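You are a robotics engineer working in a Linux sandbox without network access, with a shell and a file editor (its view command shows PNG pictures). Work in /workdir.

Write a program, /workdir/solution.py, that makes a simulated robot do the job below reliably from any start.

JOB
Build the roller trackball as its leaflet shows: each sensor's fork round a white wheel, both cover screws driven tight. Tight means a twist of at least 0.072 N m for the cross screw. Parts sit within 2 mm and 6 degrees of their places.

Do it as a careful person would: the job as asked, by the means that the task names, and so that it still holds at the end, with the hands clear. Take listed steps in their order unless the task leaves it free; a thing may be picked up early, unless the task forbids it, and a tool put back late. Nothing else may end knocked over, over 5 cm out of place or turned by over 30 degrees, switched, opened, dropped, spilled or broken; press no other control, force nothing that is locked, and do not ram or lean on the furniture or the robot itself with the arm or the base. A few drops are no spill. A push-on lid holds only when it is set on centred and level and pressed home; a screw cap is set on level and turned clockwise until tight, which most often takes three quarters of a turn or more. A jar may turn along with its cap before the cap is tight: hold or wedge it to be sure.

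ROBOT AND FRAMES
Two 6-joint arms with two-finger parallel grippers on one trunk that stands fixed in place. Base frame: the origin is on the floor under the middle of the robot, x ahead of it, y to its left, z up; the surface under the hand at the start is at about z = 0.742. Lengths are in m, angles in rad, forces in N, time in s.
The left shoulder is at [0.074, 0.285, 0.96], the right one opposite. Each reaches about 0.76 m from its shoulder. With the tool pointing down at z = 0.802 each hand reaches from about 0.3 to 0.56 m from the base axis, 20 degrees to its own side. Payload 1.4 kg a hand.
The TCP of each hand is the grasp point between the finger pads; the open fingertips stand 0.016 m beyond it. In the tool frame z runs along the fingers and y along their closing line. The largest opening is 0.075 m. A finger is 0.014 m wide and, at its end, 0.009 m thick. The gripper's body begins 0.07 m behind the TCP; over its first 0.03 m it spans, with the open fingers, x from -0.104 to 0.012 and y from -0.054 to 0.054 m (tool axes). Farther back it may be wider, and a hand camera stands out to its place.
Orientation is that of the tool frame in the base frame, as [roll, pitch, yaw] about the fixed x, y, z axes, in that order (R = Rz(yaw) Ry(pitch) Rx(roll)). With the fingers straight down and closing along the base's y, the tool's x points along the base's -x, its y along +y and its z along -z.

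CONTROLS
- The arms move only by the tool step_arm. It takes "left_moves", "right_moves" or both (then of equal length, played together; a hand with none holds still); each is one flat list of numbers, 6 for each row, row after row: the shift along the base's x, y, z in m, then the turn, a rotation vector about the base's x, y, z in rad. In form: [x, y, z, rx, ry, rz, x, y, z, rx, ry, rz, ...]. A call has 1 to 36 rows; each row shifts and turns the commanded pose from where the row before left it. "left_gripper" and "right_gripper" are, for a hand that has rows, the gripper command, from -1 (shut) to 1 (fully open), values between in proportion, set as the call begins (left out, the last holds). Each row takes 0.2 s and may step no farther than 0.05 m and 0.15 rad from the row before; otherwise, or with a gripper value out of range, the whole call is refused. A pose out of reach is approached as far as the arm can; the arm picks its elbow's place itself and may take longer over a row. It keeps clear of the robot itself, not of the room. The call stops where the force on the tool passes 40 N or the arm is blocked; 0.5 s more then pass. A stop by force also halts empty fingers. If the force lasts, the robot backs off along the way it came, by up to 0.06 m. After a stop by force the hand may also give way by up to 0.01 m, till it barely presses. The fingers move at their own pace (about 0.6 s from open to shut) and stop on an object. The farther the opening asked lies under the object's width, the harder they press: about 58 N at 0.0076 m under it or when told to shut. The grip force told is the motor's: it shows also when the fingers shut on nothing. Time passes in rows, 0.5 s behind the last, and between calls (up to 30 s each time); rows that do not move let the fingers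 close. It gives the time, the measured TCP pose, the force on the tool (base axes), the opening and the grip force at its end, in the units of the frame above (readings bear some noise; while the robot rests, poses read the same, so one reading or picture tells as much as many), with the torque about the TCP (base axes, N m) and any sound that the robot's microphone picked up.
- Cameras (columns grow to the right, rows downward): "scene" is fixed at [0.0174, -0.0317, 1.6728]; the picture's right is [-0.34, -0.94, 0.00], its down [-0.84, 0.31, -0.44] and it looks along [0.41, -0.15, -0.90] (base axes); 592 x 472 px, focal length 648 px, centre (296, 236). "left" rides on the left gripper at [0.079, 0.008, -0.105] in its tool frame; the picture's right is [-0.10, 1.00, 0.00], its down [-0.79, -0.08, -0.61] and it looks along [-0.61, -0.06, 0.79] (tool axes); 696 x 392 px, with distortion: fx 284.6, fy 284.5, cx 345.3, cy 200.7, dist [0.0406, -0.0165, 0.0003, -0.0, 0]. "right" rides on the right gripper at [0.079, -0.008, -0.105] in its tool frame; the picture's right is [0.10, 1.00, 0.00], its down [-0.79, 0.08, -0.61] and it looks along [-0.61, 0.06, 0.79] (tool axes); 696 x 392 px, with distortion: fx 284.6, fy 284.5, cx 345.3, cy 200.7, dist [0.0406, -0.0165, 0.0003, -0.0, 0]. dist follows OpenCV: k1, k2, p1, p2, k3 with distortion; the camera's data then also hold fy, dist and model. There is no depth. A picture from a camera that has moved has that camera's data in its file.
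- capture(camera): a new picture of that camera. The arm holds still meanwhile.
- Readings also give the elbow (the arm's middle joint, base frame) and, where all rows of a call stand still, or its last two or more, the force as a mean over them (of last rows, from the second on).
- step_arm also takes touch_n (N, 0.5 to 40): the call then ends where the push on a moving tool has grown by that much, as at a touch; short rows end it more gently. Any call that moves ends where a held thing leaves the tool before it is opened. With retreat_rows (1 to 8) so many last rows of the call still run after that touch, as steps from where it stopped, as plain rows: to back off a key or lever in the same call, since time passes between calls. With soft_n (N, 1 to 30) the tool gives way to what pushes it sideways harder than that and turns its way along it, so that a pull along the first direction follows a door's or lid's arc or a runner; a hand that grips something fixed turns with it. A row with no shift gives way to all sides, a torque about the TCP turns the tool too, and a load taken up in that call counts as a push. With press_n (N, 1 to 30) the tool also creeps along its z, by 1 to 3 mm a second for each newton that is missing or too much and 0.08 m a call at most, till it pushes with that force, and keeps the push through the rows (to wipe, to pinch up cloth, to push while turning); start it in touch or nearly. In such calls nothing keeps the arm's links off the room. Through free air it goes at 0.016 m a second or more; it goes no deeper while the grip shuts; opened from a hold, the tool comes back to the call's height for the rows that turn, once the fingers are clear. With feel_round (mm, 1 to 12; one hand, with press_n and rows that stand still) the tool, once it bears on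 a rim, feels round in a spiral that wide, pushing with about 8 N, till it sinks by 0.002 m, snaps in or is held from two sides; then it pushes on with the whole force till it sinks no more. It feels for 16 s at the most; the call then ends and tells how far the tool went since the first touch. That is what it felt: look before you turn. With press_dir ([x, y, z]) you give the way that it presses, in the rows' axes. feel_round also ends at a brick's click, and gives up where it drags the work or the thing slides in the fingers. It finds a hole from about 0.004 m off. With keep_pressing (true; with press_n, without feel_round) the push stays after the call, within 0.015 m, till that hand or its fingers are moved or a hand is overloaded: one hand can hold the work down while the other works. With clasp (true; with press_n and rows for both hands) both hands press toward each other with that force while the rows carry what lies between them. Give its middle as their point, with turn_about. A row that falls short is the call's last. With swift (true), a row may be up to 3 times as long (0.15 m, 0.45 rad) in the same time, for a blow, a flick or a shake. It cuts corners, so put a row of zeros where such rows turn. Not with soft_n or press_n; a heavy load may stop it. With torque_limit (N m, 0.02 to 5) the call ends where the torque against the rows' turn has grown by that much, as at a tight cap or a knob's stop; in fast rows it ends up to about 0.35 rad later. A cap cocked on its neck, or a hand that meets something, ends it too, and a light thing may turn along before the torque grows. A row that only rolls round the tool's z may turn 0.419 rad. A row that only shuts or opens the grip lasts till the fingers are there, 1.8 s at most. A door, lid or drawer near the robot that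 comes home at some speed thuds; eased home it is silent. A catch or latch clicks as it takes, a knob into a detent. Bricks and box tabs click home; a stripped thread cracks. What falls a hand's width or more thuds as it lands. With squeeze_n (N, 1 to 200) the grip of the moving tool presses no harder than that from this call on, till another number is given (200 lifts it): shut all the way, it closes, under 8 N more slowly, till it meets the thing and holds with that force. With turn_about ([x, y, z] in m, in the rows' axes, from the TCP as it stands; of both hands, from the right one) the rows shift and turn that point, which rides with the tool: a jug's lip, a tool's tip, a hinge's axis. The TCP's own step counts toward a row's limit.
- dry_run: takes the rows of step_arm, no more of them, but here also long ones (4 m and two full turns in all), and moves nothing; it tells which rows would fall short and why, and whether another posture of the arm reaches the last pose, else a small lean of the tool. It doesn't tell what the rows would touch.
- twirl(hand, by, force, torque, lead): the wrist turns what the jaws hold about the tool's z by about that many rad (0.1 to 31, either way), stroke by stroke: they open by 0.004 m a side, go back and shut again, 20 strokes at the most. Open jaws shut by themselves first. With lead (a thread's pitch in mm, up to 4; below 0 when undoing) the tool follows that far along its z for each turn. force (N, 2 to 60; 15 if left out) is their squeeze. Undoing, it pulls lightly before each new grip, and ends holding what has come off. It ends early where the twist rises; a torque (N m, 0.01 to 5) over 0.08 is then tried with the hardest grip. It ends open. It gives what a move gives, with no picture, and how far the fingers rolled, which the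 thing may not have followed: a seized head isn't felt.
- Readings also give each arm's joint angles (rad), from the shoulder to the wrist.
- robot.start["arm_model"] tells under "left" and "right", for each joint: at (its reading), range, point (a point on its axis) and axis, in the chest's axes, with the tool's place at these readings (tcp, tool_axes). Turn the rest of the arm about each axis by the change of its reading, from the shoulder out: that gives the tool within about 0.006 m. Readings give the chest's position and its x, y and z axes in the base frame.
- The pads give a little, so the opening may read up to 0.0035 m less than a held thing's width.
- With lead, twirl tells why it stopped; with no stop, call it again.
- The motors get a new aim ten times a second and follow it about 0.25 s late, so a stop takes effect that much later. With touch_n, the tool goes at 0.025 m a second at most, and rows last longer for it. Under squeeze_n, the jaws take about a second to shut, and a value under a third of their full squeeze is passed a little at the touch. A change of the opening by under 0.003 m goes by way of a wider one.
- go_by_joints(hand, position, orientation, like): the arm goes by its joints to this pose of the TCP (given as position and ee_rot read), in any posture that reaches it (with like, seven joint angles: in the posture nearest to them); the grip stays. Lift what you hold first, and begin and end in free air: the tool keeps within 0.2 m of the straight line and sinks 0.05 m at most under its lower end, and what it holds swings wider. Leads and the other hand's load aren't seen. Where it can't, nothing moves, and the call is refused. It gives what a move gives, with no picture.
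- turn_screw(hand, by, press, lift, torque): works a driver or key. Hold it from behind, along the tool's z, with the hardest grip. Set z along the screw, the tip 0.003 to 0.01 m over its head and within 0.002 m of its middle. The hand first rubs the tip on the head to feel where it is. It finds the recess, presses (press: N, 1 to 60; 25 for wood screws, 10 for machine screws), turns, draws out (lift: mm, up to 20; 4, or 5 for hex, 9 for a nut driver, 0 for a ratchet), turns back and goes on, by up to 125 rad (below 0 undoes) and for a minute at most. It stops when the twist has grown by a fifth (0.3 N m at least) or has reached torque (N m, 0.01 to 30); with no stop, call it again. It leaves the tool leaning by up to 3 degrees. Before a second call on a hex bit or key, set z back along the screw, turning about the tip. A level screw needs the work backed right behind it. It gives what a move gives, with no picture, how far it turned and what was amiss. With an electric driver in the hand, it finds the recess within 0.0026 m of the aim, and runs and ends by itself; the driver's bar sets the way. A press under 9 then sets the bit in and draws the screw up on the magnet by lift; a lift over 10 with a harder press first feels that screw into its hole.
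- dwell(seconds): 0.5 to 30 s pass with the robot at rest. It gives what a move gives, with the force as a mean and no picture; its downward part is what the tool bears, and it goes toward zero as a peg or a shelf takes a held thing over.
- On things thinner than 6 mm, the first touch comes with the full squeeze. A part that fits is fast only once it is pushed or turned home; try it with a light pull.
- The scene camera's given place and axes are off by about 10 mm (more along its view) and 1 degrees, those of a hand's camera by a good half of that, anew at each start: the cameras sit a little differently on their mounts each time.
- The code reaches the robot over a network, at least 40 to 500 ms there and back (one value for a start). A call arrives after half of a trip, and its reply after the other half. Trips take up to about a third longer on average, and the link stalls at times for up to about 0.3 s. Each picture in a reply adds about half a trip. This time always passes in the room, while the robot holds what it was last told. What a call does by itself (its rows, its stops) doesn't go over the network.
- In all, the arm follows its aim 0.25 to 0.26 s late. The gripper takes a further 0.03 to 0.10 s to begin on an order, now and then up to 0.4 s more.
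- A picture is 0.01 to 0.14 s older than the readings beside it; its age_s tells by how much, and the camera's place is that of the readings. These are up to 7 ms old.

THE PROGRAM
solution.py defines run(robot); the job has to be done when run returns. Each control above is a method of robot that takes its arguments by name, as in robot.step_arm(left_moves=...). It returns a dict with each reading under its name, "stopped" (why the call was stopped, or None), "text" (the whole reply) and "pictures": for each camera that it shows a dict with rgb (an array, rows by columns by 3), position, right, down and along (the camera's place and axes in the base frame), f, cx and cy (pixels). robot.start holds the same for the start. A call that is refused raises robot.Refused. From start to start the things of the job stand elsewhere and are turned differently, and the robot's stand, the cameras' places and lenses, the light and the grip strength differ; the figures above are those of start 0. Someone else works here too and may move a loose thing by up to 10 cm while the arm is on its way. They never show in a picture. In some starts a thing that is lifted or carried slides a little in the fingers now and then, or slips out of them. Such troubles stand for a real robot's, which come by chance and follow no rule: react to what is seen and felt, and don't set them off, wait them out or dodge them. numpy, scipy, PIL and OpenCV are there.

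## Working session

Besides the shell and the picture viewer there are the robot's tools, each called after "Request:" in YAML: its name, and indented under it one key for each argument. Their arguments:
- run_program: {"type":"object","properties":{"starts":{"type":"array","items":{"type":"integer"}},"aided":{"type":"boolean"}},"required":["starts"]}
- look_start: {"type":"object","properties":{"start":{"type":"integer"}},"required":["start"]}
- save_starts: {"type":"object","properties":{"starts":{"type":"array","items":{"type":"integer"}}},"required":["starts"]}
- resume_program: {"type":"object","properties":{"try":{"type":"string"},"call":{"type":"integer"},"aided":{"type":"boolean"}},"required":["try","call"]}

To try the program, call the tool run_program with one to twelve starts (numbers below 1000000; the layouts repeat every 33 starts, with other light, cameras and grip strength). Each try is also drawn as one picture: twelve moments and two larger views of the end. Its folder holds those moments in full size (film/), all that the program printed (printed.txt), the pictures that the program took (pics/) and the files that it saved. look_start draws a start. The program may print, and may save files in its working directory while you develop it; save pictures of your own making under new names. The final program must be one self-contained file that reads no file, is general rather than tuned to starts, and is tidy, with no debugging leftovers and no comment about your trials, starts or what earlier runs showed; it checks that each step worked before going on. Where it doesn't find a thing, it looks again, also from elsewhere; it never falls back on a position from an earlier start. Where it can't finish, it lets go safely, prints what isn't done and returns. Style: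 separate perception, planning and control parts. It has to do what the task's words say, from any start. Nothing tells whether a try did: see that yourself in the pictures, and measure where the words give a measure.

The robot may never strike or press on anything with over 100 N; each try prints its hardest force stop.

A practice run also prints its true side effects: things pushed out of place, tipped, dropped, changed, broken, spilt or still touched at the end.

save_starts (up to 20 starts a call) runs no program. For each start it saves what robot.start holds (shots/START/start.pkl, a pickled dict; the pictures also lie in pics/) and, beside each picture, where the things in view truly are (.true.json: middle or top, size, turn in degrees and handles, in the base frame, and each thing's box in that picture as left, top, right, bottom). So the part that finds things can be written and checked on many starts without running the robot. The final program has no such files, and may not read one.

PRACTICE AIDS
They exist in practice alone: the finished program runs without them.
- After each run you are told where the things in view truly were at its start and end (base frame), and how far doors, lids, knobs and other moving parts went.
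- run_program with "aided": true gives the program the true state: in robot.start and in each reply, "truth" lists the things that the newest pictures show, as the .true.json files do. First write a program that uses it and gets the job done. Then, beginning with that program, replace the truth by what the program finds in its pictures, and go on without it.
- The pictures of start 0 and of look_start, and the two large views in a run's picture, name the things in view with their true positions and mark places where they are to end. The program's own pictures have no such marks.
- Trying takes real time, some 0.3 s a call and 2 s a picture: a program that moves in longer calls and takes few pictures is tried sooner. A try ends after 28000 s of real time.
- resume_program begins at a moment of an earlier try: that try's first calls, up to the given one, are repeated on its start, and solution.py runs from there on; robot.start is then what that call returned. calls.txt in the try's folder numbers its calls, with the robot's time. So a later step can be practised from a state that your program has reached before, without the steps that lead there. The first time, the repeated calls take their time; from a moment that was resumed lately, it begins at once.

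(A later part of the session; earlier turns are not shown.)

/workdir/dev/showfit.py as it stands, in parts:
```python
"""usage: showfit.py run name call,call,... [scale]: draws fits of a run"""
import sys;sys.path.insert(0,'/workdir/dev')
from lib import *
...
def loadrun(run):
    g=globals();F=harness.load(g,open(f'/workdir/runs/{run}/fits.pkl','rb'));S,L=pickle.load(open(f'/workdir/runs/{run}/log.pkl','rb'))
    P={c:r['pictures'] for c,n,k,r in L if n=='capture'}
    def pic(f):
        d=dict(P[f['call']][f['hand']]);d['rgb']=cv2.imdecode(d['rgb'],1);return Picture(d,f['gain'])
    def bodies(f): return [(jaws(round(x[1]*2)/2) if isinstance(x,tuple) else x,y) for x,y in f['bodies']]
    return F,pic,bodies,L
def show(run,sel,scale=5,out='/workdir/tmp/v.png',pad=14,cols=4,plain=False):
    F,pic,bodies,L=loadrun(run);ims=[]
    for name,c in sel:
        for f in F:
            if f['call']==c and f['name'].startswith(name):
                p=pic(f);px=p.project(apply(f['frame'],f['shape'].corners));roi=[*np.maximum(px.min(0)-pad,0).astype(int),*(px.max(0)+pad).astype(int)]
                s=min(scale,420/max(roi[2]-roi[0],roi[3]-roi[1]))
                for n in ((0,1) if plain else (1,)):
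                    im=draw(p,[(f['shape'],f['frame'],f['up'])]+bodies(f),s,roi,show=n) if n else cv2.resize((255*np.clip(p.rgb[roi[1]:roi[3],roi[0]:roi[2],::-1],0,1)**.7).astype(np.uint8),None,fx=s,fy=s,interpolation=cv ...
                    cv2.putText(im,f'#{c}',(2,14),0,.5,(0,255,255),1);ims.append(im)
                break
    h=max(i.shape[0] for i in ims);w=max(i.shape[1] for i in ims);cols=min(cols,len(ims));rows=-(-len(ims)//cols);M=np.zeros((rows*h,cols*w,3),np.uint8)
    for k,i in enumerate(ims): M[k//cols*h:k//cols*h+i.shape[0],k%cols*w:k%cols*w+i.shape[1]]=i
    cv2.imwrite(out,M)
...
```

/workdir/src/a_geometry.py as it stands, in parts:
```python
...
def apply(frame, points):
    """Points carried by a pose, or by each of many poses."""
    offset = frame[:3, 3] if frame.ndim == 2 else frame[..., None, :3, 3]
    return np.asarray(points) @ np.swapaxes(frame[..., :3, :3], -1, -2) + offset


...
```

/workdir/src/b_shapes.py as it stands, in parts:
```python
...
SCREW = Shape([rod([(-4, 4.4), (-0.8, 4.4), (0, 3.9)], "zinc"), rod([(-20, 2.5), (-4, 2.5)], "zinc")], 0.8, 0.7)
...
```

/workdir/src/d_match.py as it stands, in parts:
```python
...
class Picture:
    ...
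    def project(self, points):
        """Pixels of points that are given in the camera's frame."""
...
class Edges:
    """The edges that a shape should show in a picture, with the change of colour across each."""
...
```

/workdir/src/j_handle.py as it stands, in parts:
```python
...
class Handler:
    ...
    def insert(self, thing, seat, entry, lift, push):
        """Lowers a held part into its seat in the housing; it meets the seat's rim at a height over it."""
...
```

```bash
cd /workdir; grep -v -E "driver|obs rest" runs/019_start4/trace.txt | cut -c1-400 | grep -v "move1 " | head -120
```

```text
  take screw 1 right tool z [-0.0, -0.0, -1.0] x [-0.56, 0.83, 0.0]
  #49 r move14 err [1.0 0.1 1.3 -0.0 -0.3 0.2] at [488.5 -37.3 813.1]
  #50 obs housing ok 0.67 n538 [-0.3 -0.2 -0.8 -0.2 0.1 -0.2]
  #50 ins screw 1 ok 0.57 n25 [-0.2 -0.2 -0.2 0.3 0.3 0.0]
  #51 r move10 err [0.5 -0.6 1.9 -0.2 0.2 -0.3] at [487.3 -38.2 778.5]
  #52 obs housing ok 0.68 n471 [0.2 -0.7 -0.7 -0.1 0.1 -0.0]
  #52 ins screw 1 ok 0.35 n14 [-0.2 0.3 -0.1 -0.4 -0.2 -0.0]
  #65 jaws 0 -> 7.5 50.7N
  #66 r move9 err [0.8 0.1 -1.6 0.0 -0.0 -0.0] at [487.5 -37.2 810.4]
  #67 held screw 1 0.43 n19 -> [0.3 -0.1 0.2 -1.0 -0.6 0.0]
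  #68 r move32 err [-1.2 -1.0 -2.7 0.4 0.6 0.0] at [ 416.2 -129.1  843.9]
  #69 obs housing ok 0.64 n520 [-0.3 1.8 -1.5 0.1 0.1 0.1]
  #69 held screw 1 1.22 n52 -> [-0.6 -0.0 -0.3 -0.6 -2.6 0.0]
  #70 r move7 err [-1.4 0.3 -1.4 0.3 0.4 0.0] at [ 417.  -127.   818.4]
  #71 obs housing ok 0.56 n426 [-0.3 0.4 -0.3 0.0 0.1 -0.1]
  #71 held screw 1 0.92 n40 -> [0.0 0.0 -0.2 2.7 10.6 -0.0]
  #82 r move10 push err [0.3 -0.0 1.7 -0.0 0.1 0.0] at [ 417.5 -124.9  814.3]
landed [2.8 2.2 -2.0 -6.7 7.2 1.4]
  #83 obs housing ok 0.56 n418 [-0.2 0.4 -0.3 0.0 0.0 0.0]
seen [2.7 2.1 -1.9 -6.7 7.2 1.4]
  #84 r move5 push err [-0.1 0.2 5.7 -0.0 0.0 0.0] at [ 417.3 -124.8  814.1]
pushed [2.7 2.3 -2.2 -6.7 7.2 1.4]
  #85 obs housing ok 0.55 n412 [-0.1 0.3 -0.2 0.0 0.0 -0.0]
seen [2.7 2.1 -2.0 -6.8 7.2 1.4]
  #86 jaws 0.017 -> 16.5 0.2N
  #87 r move9 err [-0.2 -0.3 0.1 0.0 -0.0 -0.0] at [ 418.6 -124.3  849.3]
  #88 obs housing ok 0.69 n551 [-0.1 0.6 -0.5 0.1 0.1 0.0]
  #88 ins screw 1 FAIL 0.04 n2 [-0.5 0.6 0.0 0.3 0.2 0.0]
after [4.3 1.6 -2.1 -6.9 6.9 1.4]
  take screw 2 right tool z [-0.0, -0.0, -1.0] x [-0.33, 0.94, -0.0]
  #90 r move34 err [0.8 0.2 -0.9 0.1 -0.2 -0.3] at [490.8 -79.1 811. ]
  #91 obs housing ok 0.72 n508 [-0.3 -1.1 -0.7 -0.2 0.2 -0.1]
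  #91 ins screw 2 ok 0.44 n20 [-0.5 -0.5 -0.3 -0.2 -0.1 -0.0]
  #92 r move9 err [-1.5 0.0 -0.9 -0.4 0.0 0.2] at [488.3 -78.8 775.7]
  #93 obs housing ok 0.64 n373 [-0.6 0.5 0.3 -0.1 0.1 0.2]
  #93 ins screw 2 ok 0.81 n34 [0.4 0.5 0.0 0.2 -0.0 -0.0]
  #96 jaws 0 -> 7.5 51.1N
  #97 r move9 err [0.4 -0.3 1.0 0.0 -0.1 -0.0] at [490.6 -79.5 812.7]
  #98 held screw 2 0.92 n41 -> [0.4 -0.2 0.4 -0.2 -1.2 0.0]
  #100 r move42 err [-0.4 1.2 -0.8 -0.1 0.4 0.2] at [329.7 -50.1 845.6]
  #101 obs housing ok 0.74 n283 [-1.6 2.3 0.3 0.2 0.2 0.4]
  #101 held screw 2 1.17 n51
  #102 r move7 err [-1.4 -0.9 -1.2 -0.2 0.4 -0.1] at [329.7 -51.  818.7]
  #103 obs housing ok 0.71 n253 [-0.5 -0.2 0.2 0.0 0.1 -0.0]
  #103 held screw 2 0.83 n36 -> [-0.4 -0.5 0.6 13.6 -13.7 -0.0]
  #116 r move10 push err [1.1 0.7 1.0 0.1 -0.1 -0.0] at [331.6 -56.3 815. ]
landed [-5.3 1.5 -1.8 -8.9 -15.2 1.4]
  #117 obs housing ok 0.65 n253 [0.0 0.1 -0.1 0.0 0.0 0.1]
seen [-4.6 2.1 -1.8 -8.9 -15.3 1.5]
  #118 r move5 push err [-0.2 0.6 5.8 -0.0 -0.0 0.1] at [330.6 -55.4 814.9]
pushed [-4.0 1.9 -2.0 -8.9 -15.2 1.7]
  #119 obs housing ok 0.66 n255 [-0.2 0.4 -0.3 -0.0 0.0 0.0]
seen [-4.5 1.9 -1.9 -8.9 -15.1 1.6]
#120 twirl: the grip shut on nothing {'time': 295.0, 'fingers rolled': 3.316, 'strokes': 2}
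time: 295.0
left_position: [0.2512, 0.4213, 0.9789]
left_ee_rot: [-3.136, 0.014, -2.789]
left_force: [0.4, 0.4, -0.2]
left_mean force: [-0.15, -0.06, -0.12]
left_moment: [0.01, 0.04, -0.02]
left_width: 0.0746
left_finger_force: 0.1
left_joint angles: [-0.536, -0.021, 0.0, 1.848, 1.302, 1.562, -0.183]
left_elbow: [0.0726, 0.3084, 1.2217]
right_position: [0.3287, -0.0565, 0.8101]
right_ee_rot: [3.093, -0.072, -0.829]
right_force: [0.1, -0.4, 1.2]
right_mean force: [-0.18, -0.23, 0.42]
right_moment: [0.0, 0.04, 0.02]
right_width: 0.0
right_finger_force: 25.2
right_joint angles: [0.885, 0.583, 0.0, 1.789, 0.829, 1.634, -1.424]
right_elbow: [0.1671, -0.1689, 1.1819]
chest position: [0.0001, -0.0002, 0.9601]
chest axes: [[1.0, 0.0, 0.0], [0.0, 1.0, 0.0], [0.0, 0.0, 1.0]]
fingers rolled: 3.316
strokes: 2
stopped: the grip shut on nothing
twirled [-5.3 4.6 -6.2 -8.4 -13.5 -5.0]
  #121 r move9 err [0.5 0.0 -4.0 0.2 -0.0 0.0] at [329.6 -57.5 841.7]
  #122 obs housing ok 0.64 n258 [-0.6 -0.6 0.4 0.0 -0.1 -0.1]
  #122 ins screw 2 ok 0.57 n22 [-1.1 -7.3 -1.7 -1.0 -0.4 -0.1]
after [-6.7 -2.8 -7.1 -9.4 -13.9 -5.1]
```

```bash
cd /workdir; OMP_NUM_THREADS=1 python - <<'EOF'
import sys;sys.path.insert(0,'/workdir/dev')
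from showfit import *
F,pic,bodies,L=loadrun('019_start4');ims=[]
for c in(52,67,69,71,83,98,101,103,117,122):
    f=[x for x in F if x['call']<=c and x['name'][:5]=='screw'][-1];p=pic(dict(f,call=c))
    m=p.project(apply(f['frame'],[0,0,-.012]));x,y=(m-[20,29]).astype(int)
    im=cv2.resize((255*np.clip(p.rgb[y:y+58,x:x+40,::-1],0,1)**.8).astype(np.uint8),None,fx=6,fy=6,interpolation=cv2.INTER_CUBIC)
    e=Edges(p,SCREW,f['frame'],bodies(f),f['up'])
    for q in e.pixels[::2]: cv2.circle(im,tuple(np.rint(((q-[x,y]+.5)*6-.5)*16).astype(int)),14,(0,0,255),-1,cv2.LINE_AA,4)
    cv2.putText(im,f'#{c}',(2,14),0,.5,(0,255,255),1);ims.append(im)
cv2.imwrite('tmp/v.png',np.vstack([np.hstack(ims[:5]),np.hstack(ims[5:])]))
EOF
```

```text
(no output)
```

View /workdir/tmp/v.png

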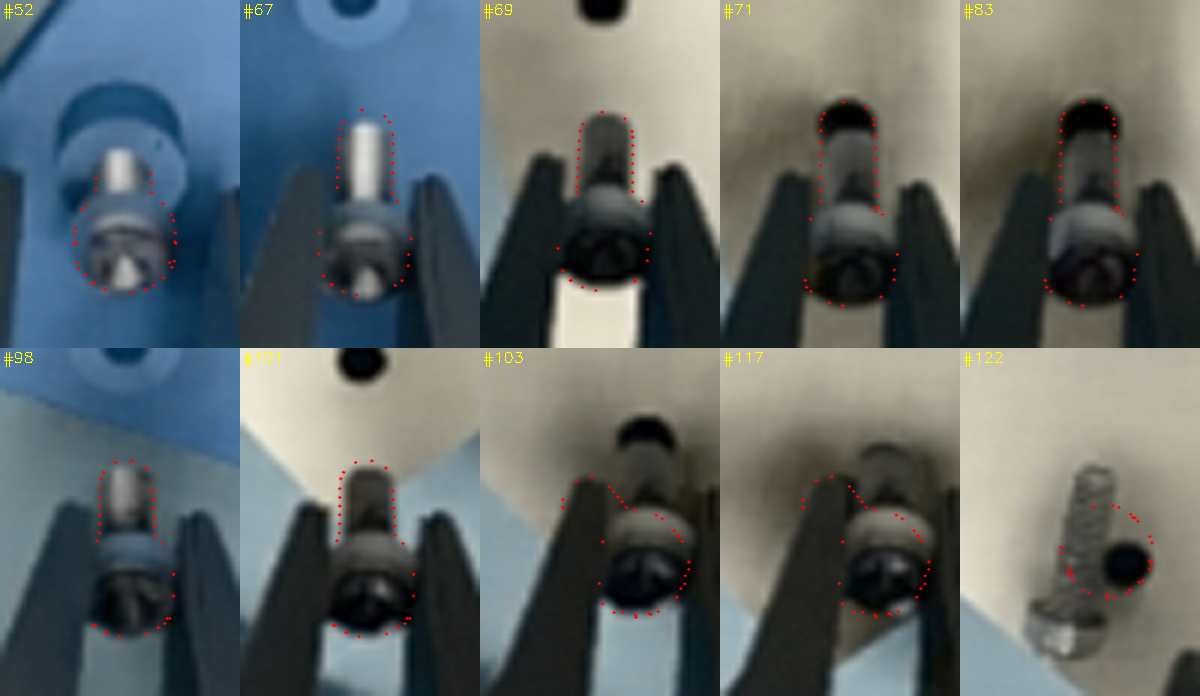

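```bash
cd /workdir; wc -l src/*; ls runs | tail -20
```

```text
  209 src/a_geometry.py
  123 src/b_shapes.py
   86 src/c_chain.py
  181 src/d_match.py
  216 src/e_world.py
  160 src/f_search.py
  131 src/g_survey.py
  253 src/h_plan.py
  164 src/i_arm.py
  174 src/j_handle.py
  125 src/k_job.py
 1822 total
012_start11
012_start12
012_start15
012_start16
012_start2
012_start20
012_start21
012_start24
012_start30
013_start0
013_start11
013_start16
014_start20
014_start9
015_start0
015_start4
016_start4
017_start4
018_start4
019_start4
```

```bash
cd /workdir; cat src/a_*.py src/b_*.py src/c_*.py
```

```text
"""Builds the roller trackball.

The file has four parts: geometry (frames and the shapes of the things), perception
(fitting those shapes to the hand cameras' pictures), planning (grasps, reach, clearance)
and control (moving the soft arms, and the steps of the job).
Poses are 4 x 4 matrices in metres; shapes are written down in millimetres.
"""
import functools
import itertools

import cv2
import numpy as np
from scipy.optimize import least_squares
from scipy.spatial import ConvexHull, cKDTree
from scipy.spatial.transform import Rotation

MM = 1e-3
DEG = np.pi / 180
TABLE = 0.742
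HANDS = ("left", "right")
UP = np.array([0.0, 0.0, 1.0])


# ======================================================================================
# Geometry
# ======================================================================================

def skew(v):
    return np.array([[0, -v[2], v[1]], [v[2], 0, -v[0]], [-v[1], v[0], 0]])


def rotation(vector):
    angle = np.linalg.norm(vector)
    if angle < 1e-12:
        return np.eye(3)
    k = skew(np.asarray(vector) / angle)
    return np.eye(3) + np.sin(angle) * k + (1 - np.cos(angle)) * k @ k


def turn_of(matrix):
    """The rotation vector of a rotation matrix (or of a pose)."""
    sines = np.array([matrix[2, 1] - matrix[1, 2], matrix[0, 2] - matrix[2, 0], matrix[1, 0] - matrix[0, 1]]) / 2
    angle = np.arctan2(np.linalg.norm(sines), (np.trace(matrix[:3, :3]) - 1) / 2)
    return sines / np.sinc(angle / np.pi) if angle < 3 else Rotation.from_matrix(matrix[:3, :3]).as_rotvec()


def pose(position=(0, 0, 0), matrix=np.eye(3)):
    result = np.eye(4)
    result[:3, :3] = matrix
    result[:3, 3] = position
    return result


def shift(x=0.0, y=0.0, z=0.0):
    return pose((x, y, z))


def turn(x=0.0, y=0.0, z=0.0):
    return pose(matrix=rotation((x, y, z)))


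def flat(x, y, yaw, z=TABLE):
    return pose((x, y, z), rotation((0, 0, yaw)))


def inverse(frame):
    return pose(-frame[:3, :3].T @ frame[:3, 3], frame[:3, :3].T)


def apply(frame, points):
    """Points carried by a pose, or by each of many poses."""
    offset = frame[:3, 3] if frame.ndim == 2 else frame[..., None, :3, 3]
    return np.asarray(points) @ np.swapaxes(frame[..., :3, :3], -1, -2) + offset


def nudge(step):
    """The pose of a six-vector: shift, then rotation vector."""
    return pose(step[:3], rotation(step[3:6]))


def step_of(frame):
    return np.r_[frame[:3, 3], turn_of(frame)]


def gap_between(start, end):
    """Shift and turn, in the base's axes, that take one pose to another."""
    return np.r_[end[:3, 3] - start[:3, 3], turn_of(end[:3, :3] @ start[:3, :3].T)]


def moved_by(frame, step):
    return pose(frame[:3, 3] + step[:3], rotation(step[3:6]) @ frame[:3, :3])


def blend(start, end, share):
    return moved_by(start, gap_between(start, end) * share)


def adjoint(frame):
    """The matrix that carries a small step from a frame's own axes into its parent's."""
    matrix = frame[:3, :3]
    return np.block([[matrix, skew(frame[:3, 3]) @ matrix], [np.zeros((3, 3)), matrix]])


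def yaw_of(frame):
    return np.arctan2(frame[1, 0], frame[0, 0])


def wrap(angle, period=2 * np.pi):
    return (angle + period / 2) % period - period / 2


def unit(vector):
    return vector / np.linalg.norm(vector, axis=-1, keepdims=True)


class Shape:
    """A union of convex pieces, each (corner points in mm, material); clarity is how well its edges tend to show."""

    def __init__(self, pieces, spacing=1.5, clarity=1.0):
        self.pieces, self.materials, self.clarity = pieces, [material for _, material in pieces], clarity
        self.corners = np.vstack([points for points, _ in pieces]) * MM
        self.planes, self.middles, self.radii = [], [], []
        ends, shares, faces = [], [], []
        first = 0
        for points, _ in pieces:
            points = np.asarray(points, float) * MM
            hull = ConvexHull(points)
            self.planes.append(np.unique(hull.equations.round(7), axis=0))
            self.middles.append((points.min(0) + points.max(0)) / 2)
            self.radii.append(np.linalg.norm(points - self.middles[-1], axis=1).max())
            for face, neighbours in enumerate(hull.neighbors):
                for corner, other in enumerate(neighbours):
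                    normals = hull.equations[[face, other], :3]
                    if other < face or normals[0] @ normals[1] > 0.99999:
                        continue
                    a, b = np.delete(hull.simplices[face], corner)
                    count = max(1, int(np.linalg.norm(points[a] - points[b]) / MM / spacing + 0.37))
                    ends += [(first + a, first + b)] * count
                    shares += list((np.arange(count) + 0.5) / count)
                    faces += [normals] * count
            first += len(points)
        self.middles, self.radii = np.array(self.middles), np.array(self.radii)
        self.ends, self.shares, self.faces = np.array(ends), np.array(shares)[:, None], np.array(faces)
        a, b = self.corners[self.ends[:, 0]], self.corners[self.ends[:, 1]]
        self.points, self.tangents = a + (b - a) * self.shares, unit(b - a)
        self.sharp = (self.faces[:, 0] * self.faces[:, 1]).sum(1) < 0.85

    def outline(self, eye):
        """Indices of the edge points that face the eye: creases and silhouettes."""
        facing = np.einsum("nkj,nj->nk", self.faces, eye - self.points) > 0
        return np.flatnonzero((facing[:, 0] != facing[:, 1]) | (facing[:, 0] & self.sharp))

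    def cast(self, eye, rays):
        """For unit rays from the eye: distance, piece and normal of the first hit."""
        depth = np.full(len(rays), np.inf)
        piece = np.full(len(rays), -1)
        normal = np.zeros((len(rays), 3))
        offsets = self.middles - eye
        near = (offsets ** 2).sum(1)[:, None] - (offsets @ rays.T) ** 2 < self.radii[:, None] ** 2
        for index in np.flatnonzero(near.any(1)):
            chosen, planes = np.flatnonzero(near[index]), self.planes[index]
            slope = rays[chosen] @ planes[:, :3].T + 1e-12
            reach = -(planes[:, :3] @ eye + planes[:, 3]) / slope
            entries = np.where(slope < 0, reach, -np.inf)
            face = entries.argmax(1)
            entry = entries[np.arange(len(chosen)), face]
            hit = (entry < np.where(slope > 0, reach, np.inf).min(1)) & (entry > 0) & (entry < depth[chosen])
            chosen = chosen[hit]
            depth[chosen], piece[chosen], normal[chosen] = entry[hit], index, planes[face[hit], :3]
        return depth, piece, normal

    def gap(self, points, cap):
        """About how far points are from the shape, up to a cap; negative inside it."""
        gaps = np.full(len(points), cap)
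        near = np.flatnonzero(((points > self.corners.min(0) - cap) & (points < self.corners.max(0) + cap)).all(1))
        for planes, middle, radius in zip(self.planes, self.middles, self.radii) if len(near) else ():
            chosen = near[((points[near] - middle) ** 2).sum(1) < (radius + cap) ** 2]
            gaps[chosen] = np.minimum(gaps[chosen], (points[chosen] @ planes[:, :3].T + planes[:, 3]).max(1))
        return gaps


def box(xs, ys, zs, material):
    return np.array(list(itertools.product(xs, ys, zs)), float), material


def rod(stations, material, axis=2, at=(0, 0), sides=20):
    """A turned piece along one axis, from (place on the axis, radius) stations."""
    angles = np.arange(sides) * 2 * np.pi / sides
    grow = 2 / (1 + np.cos(np.pi / sides))
    points = np.array([(at[0] + grow * radius * np.cos(a), at[1] + grow * radius * np.sin(a), place)
                       for place, radius in stations for a in angles])
    return np.roll(points, (axis + 1) % 3, axis=1), material


def wall(inner, outer, span, foot, top, bevel, material):
    """A wall across x whose top is bevelled (by width and depth) toward its inner face."""
    way = np.sign(outer - inner)
    profile = [(inner, foot), (outer, foot), (outer, top), (inner + way * bevel[0], top), (inner, top - bevel[1])]
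    return np.array([(x, y, z) for x, z in profile for y in span], float), material


def placed(pieces, x=0.0, y=0.0, z=0.0, yaw=0.0):
    frame = flat(x, y, yaw * DEG, z)
    return [(apply(frame, points), material) for points, material in pieces]


def mirrored(pieces):
    """The pieces reflected in the housing's diagonal."""
    return [(points[:, [1, 0, 2]] * [-1, -1, 1], material) for points, material in pieces]
COLOURS = {name: np.array(rgb, float) for name, rgb in dict(
    table=(.55, .65, .68), grey=(.33, .33, .35), white=(.85, .85, .82), green=(.1, .55, .22),
    black=(.06, .06, .06), finger=(.13, .13, .13), steel=(.62, .6, .56), seal=(.5, .08, .1),
    brass=(.8, .6, .15), blue=(.2, .4, .68), red=(.8, .08, .1), cream=(.92, .88, .78),
    ring=(.18, .18, .18), hollow=(.3, .36, .38), rubber=(.16, .14, .12), handle=(.15, .28, .62),
    zinc=(.3, .28, .26), chrome=(np.nan, np.nan, np.nan)).items()}


def cradle(floor, drop, material):
    """The pair of bearing seats that carries a roller along x."""
    side = [wall(7.95, 10.48, (-16.4, -12.0), floor, 18.95 - drop, (1.05, 1.3), material)]
    seat = [box((12.0, 16.4), (-7.95, 7.95), (floor, 10.3 - drop), material),
            wall(16.57, 18.9, (-7.04, 7.04), floor, 14.6 - drop, (0.8, 1.2), material)]
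    seat += placed(side, yaw=90) + [(points * [1, -1, 1], material) for points, _ in placed(side, yaw=90)]
    return seat + placed(seat, yaw=180)


def housing_pieces():
    pieces = [box((-55, 55), (-55, 55), (0, 6.1), "grey")]
    socket = []
    for yaw, inner, half in ((0, 8.42, 7.9), (90, 5.38, 10.94), (180, 8.42, 7.9), (270, 5.38, 10.94)):
        pieces += placed([box((50.3, 56), (-56, 56), (0, 21.7), "grey"),
                          box((50.3, 53), (-53, 53), (21.7, 25.4), "grey")], yaw=yaw)
        top = 11.06 if yaw == 270 else 17.0
        socket += placed([wall(inner, inner + 2.52, (-half, half), 6.1, top, (0.9, 0.9), "green")], yaw=yaw)
    for at in SCREW_HOLES:
        pieces += [rod([(6.1, 7), (41, 7)], "grey", at=at), rod([(40, 3.1), (41.02, 3.1)], "black", at=at, sides=12)]
    half = placed(cradle(6.1, 0, "white"), 0, 24) + placed(socket, 27, 41)
    return pieces + half + mirrored(half) + placed(cradle(6.1, 0, "white"), 16.97, -16.97, yaw=45)


def rest_pieces():
    pieces = [box((-112, 112), (-52, 52), (0, 5), "blue")]
    for x in REST_CRADLES:
        pieces += placed(cradle(5, 1.05, "blue"), x, -11.75, yaw=90)
    return pieces + [rod([(5, 6), (12, 6)], "blue", at=at) for at in REST_POSTS]


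def roller_pieces(drum):
    pieces = [rod([(-12.15, 5.8), (12.15, 5.8)], drum, 0)]
    for way in (1, -1):
        pieces += [rod([(way * 12.15, 7.1), (way * 16.1, 7.1)], "steel", 0),
                   rod([(way * 12.12, 6.6), (way * 16.13, 6.6)], "seal", 0),
                   rod([(way * 14.0, 3.5), (way * 16.16, 3.5)], "steel", 0, sides=12)]
    return pieces


def cover_pieces():
    holes = [rod([(22, 2.9), (23.12, 2.9)], "black", at=at, sides=12) for at in SCREW_HOLES]
    return holes + [box((-56, 56), (-56, 56), (0, 23.1), "cream"), rod([(23.1, 28.9), (31.2, 28.9)], "ring", sides=32),
                    rod([(23.1, 22.5), (31.22, 22.5)], "hollow", sides=32)]


def ball_pieces():
    return [rod([(25.2 * np.sin(a), 25.2 * np.cos(a)) for a in np.linspace(-1.45, 1.45, 15)], "red", sides=28)]


def finger_pieces(opening):
    """Both fingers in the tool's frame, at an opening in mm."""
    tip = [(3.44, 0.05, 15.05), (-6.09, 0.05, 14.87), (5.38, 2.35, 16.05), (-6.09, 2.35, 13.87),
           (-18.61, -0.05, -0.12), (-16.61, 3.35, -0.12)]
    knee = [(4.54, 2, -9.39), (4.24, 7.5, -9.39), (-27.1, 0.56, -9.39), (-19.1, 7.5, -9.39)]
    root = [(5, 3, -50), (-64.28, 3.23, -50), (5.7, 23.2, -50.3), (-52.3, 20, -50.3), (4, 26, -60),
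            (-52.3, 23, -60), (4, 6, -58), (-64.28, 6, -58)]
    return [((np.array(points) + [0, opening / 2, 0]) * [1, way, 1], "finger")
            for way in (1, -1) for points in (tip + knee, knee + root)]


@functools.lru_cache(maxsize=None)
def jaws(opening):
    """The fingers and the palm, at an opening in mm."""
    return Shape(finger_pieces(opening) + [box((-104, 12), (-54, 54), (-100, -60), "finger")], 2)


SCREW_HOLES = ((41.05, -41.05), (-41.05, 41.05))
REST_CRADLES = (-92.55, -41.24, 9.88)
REST_POSTS = ((56.3, -39.85), (98.3, -39.85))
COVER_FOOT = 21.7
BALL_HEIGHT = 37.7

HOUSING = Shape(housing_pieces())
REST = Shape(rest_pieces())
COVER = Shape(cover_pieces())
BALL = Shape(ball_pieces(), 3, 0.5)
CLOSED = Shape([box((-56, 56), (-56, 56), (0, COVER_FOOT), "grey")] + placed(cover_pieces(), z=COVER_FOOT)
               + placed(ball_pieces(), z=BALL_HEIGHT))
IDLER = Shape(roller_pieces("brass"), 1)
ENCODER = Shape(roller_pieces("steel") + [rod([(16.1, 2.2), (26, 2.2)], "steel", 0, sides=12),
                                          rod([(26, 10.15), (28, 10.15)], "white", 0, sides=24)], 1)
SENSOR = Shape([box((-7.8, 7.8), (-4.7, 2.75), (0, 27.1), "black"), box((-7.8, 7.8), (2.75, 4.7), (0, 27.6), "green"),
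                box((-7, 7), (-4.7, 2.75), (27.1, 27.8), "green"), box((2.4, 6.2), (-11, -4.7), (8, 16.5), "black"),
                box((-6.2, -2.4), (-11, -4.7), (8, 16.5), "black")], 1, 0.8)
SCREW = Shape([rod([(-4, 4.4), (-0.8, 4.4), (0, 3.9)], "zinc"), rod([(-20, 2.5), (-4, 2.5)], "zinc")], 0.8, 0.7)
DRIVER = Shape([rod([(102, 0.8), (97.9, 3.05), (86.2, 3.05)], "rubber", 0, sides=10),
                rod([(86.2, 3.05), (-0.7, 3.05)], "chrome", 0, sides=10),
                rod([(-0.7, 7.2), (-1.9, 11.2), (-6.9, 13.35), (-19.3, 11.9)], "handle", 0),
                rod([(-19.3, 11.9), (-24.7, 12.7)], "handle", 0),
                rod([(-24.7, 12.7), (-42, 15.9), (-56, 16.2), (-85.6, 16.3)], "rubber", 0),
                rod([(-85.6, 16.3), (-95, 15.9), (-100.2, 11), (-101.5, 8.6)], "handle", 0)], 2)


def spot(x, y, z, yaw=0.0):
    """A level pose from millimetres and degrees."""
    return flat(x * MM, y * MM, yaw * DEG, z * MM)


# Where the parts wait on the blue rest, and where they belong in the housing.
ROLLER_RESTS = [spot(x, -11.75, 17.2, 90) for x in REST_CRADLES]
SCREW_RESTS = [spot(x, y, 25.5) for x, y in REST_POSTS]
BALL_REST = spot(78.3, 24.2, 32.6)
ENCODER_SEATS = [spot(0, 24, 17.8), spot(-24, 0, 17.8, -90)]
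IDLER_SEAT = spot(16.97, -16.97, 17.8, 45)
SENSOR_SEATS = [spot(27, 41, 6.1), spot(-41, -27, 6.1, 90)]
BALL_SEAT = spot(0, 0, BALL_HEIGHT)
COVER_SEAT = spot(0, 0, COVER_FOOT)


LYING_DRIVER = spot(0, 0, 14) @ turn(y=4 * DEG)

LOADED_REST = Shape(rest_pieces() + [(apply(frame, points * MM) / MM, material) for shape, frame in zip(
    (ENCODER, ENCODER, IDLER), ROLLER_RESTS) for points, material in shape.pieces])


def turns_about(axis, angles):
    k = skew(axis)
    return np.eye(3) + np.sin(angles)[..., None, None] * k + (1 - np.cos(angles))[..., None, None] * (k @ k)


def dot(a, b):
    return (a * b).sum(-1)


def angle_about(axis, a, b):
    return np.arctan2(dot(axis, np.cross(a, b)), dot(a, b))


class Chain:
    """An arm's kinematics: a base yaw, three parallel pitch joints, a wrist yaw and a roll."""

    JOINTS = [0, 1, 3, 4, 5, 6]

    def __init__(self, model, chest):
        self.zero = np.array(model["at"])[self.JOINTS]
        self.limits = np.array(model["range"])[self.JOINTS]
        self.points = np.array(model["point"])[self.JOINTS] + chest
        self.axes = unit(np.array(model["axis"])[self.JOINTS])
        self.tool = pose(np.array(model["tcp"]) + chest, Rotation.from_matrix(np.array(model["tool_axes"]).T).as_matrix())
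        self.base = self.points[0] * [1, 1, 0]
        wrist = self.points[5] + self.axes[5] * dot(self.points[4] - self.points[5], self.axes[5])
        self.wrist = apply(inverse(self.tool), wrist)
        self.shoulder = np.array([np.linalg.norm((self.points[1] - self.base)[:2]), self.points[1, 2]])
        self.links = np.linalg.norm(np.diff(self.points[1:4], axis=0), axis=1)
        side, across = self.plane(self.tool, wrist)[1:]
        self.knuckle = np.array([across, np.cross(across, side)]) @ (self.points[3] - wrist)
        self.signs = np.sign(dot(self.axes, np.array([UP, side, side, side, across, self.tool[:3, 2]])))
        self.origin = self.angles(self.tool)
        self.limits[2, 0] = self.zero[2] - self.origin[2] + 0.2

    def plane(self, tool, wrist):
        """The arm's plane (outward and sideways) and the wrist yaw's axis."""
        outward = unit((wrist - self.base) * [1, 1, 0])
        side = np.cross(UP, outward)
        return outward, side, unit(np.cross(tool[..., :3, 2], side))

    def angles(self, tool):
        wrist = tool[..., :3, :3] @ self.wrist + tool[..., :3, 3]
        outward, side, across = self.plane(tool, wrist)
        knuckle = wrist + self.knuckle[0] * across + self.knuckle[1] * np.cross(across, side)
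        reach = dot(knuckle - self.base, outward) - self.shoulder[0] + 1j * (knuckle[..., 2] - self.shoulder[1])
        upper, fore = self.links
        cosine = (np.abs(reach) ** 2 - upper ** 2 - fore ** 2) / (2 * upper * fore)
        elbow = np.arccos(np.clip(cosine, -1, 1))
        lift = -np.angle(reach * np.conj(upper + fore * np.exp(-1j * elbow)))
        return np.stack([np.arctan2(outward[..., 1], outward[..., 0]), lift, elbow,
                         angle_about(side, outward, across) - lift - elbow,
                         angle_about(across, side, tool[..., :3, 2]),
                         angle_about(tool[..., :3, 2], across, -tool[..., :3, 0])], -1)

    def solve(self, tool):
        """Joint angles for one pose or many; they lie beyond their limits where it is out of reach."""
        joints = self.zero + self.signs * (self.angles(tool) - self.origin)
        middle = self.limits.mean(1)
        return middle + wrap(joints - middle)

    def forward(self, joints):
        """The tool's pose, and each joint's point and axis, for one set of angles or many."""
        matrix, offset = np.eye(3), np.zeros(np.shape(joints)[:-1] + (3,))
        points, axes = [], []
        for index, (point, axis) in enumerate(zip(self.points, self.axes)):
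            points.append(matrix @ point + offset)
            matrix = matrix @ turns_about(axis, (joints - self.zero)[..., index])
            offset = points[-1] - matrix @ point
            axes.append(matrix @ axis)
        tool = np.zeros(offset.shape[:-1] + (4, 4)) + np.eye(4)
        tool[..., :3, :3], tool[..., :3, 3] = matrix @ self.tool[:3, :3], matrix @ self.tool[:3, 3] + offset
        return tool, np.stack(points, -2), np.stack(axes, -2)

    def tool_at(self, joints):
        return self.forward(joints)[0]

    def jacobian(self, joints):
        tool, points, axes = self.forward(joints)
        return np.vstack([np.cross(axes, tool[:3, 3] - points).T, axes.T])

    def leeway(self, joints):
        """How far the nearest joint is from its limit; negative where out of reach."""
        return np.minimum(joints - self.limits[:, 0], self.limits[:, 1] - joints).min(-1)
```

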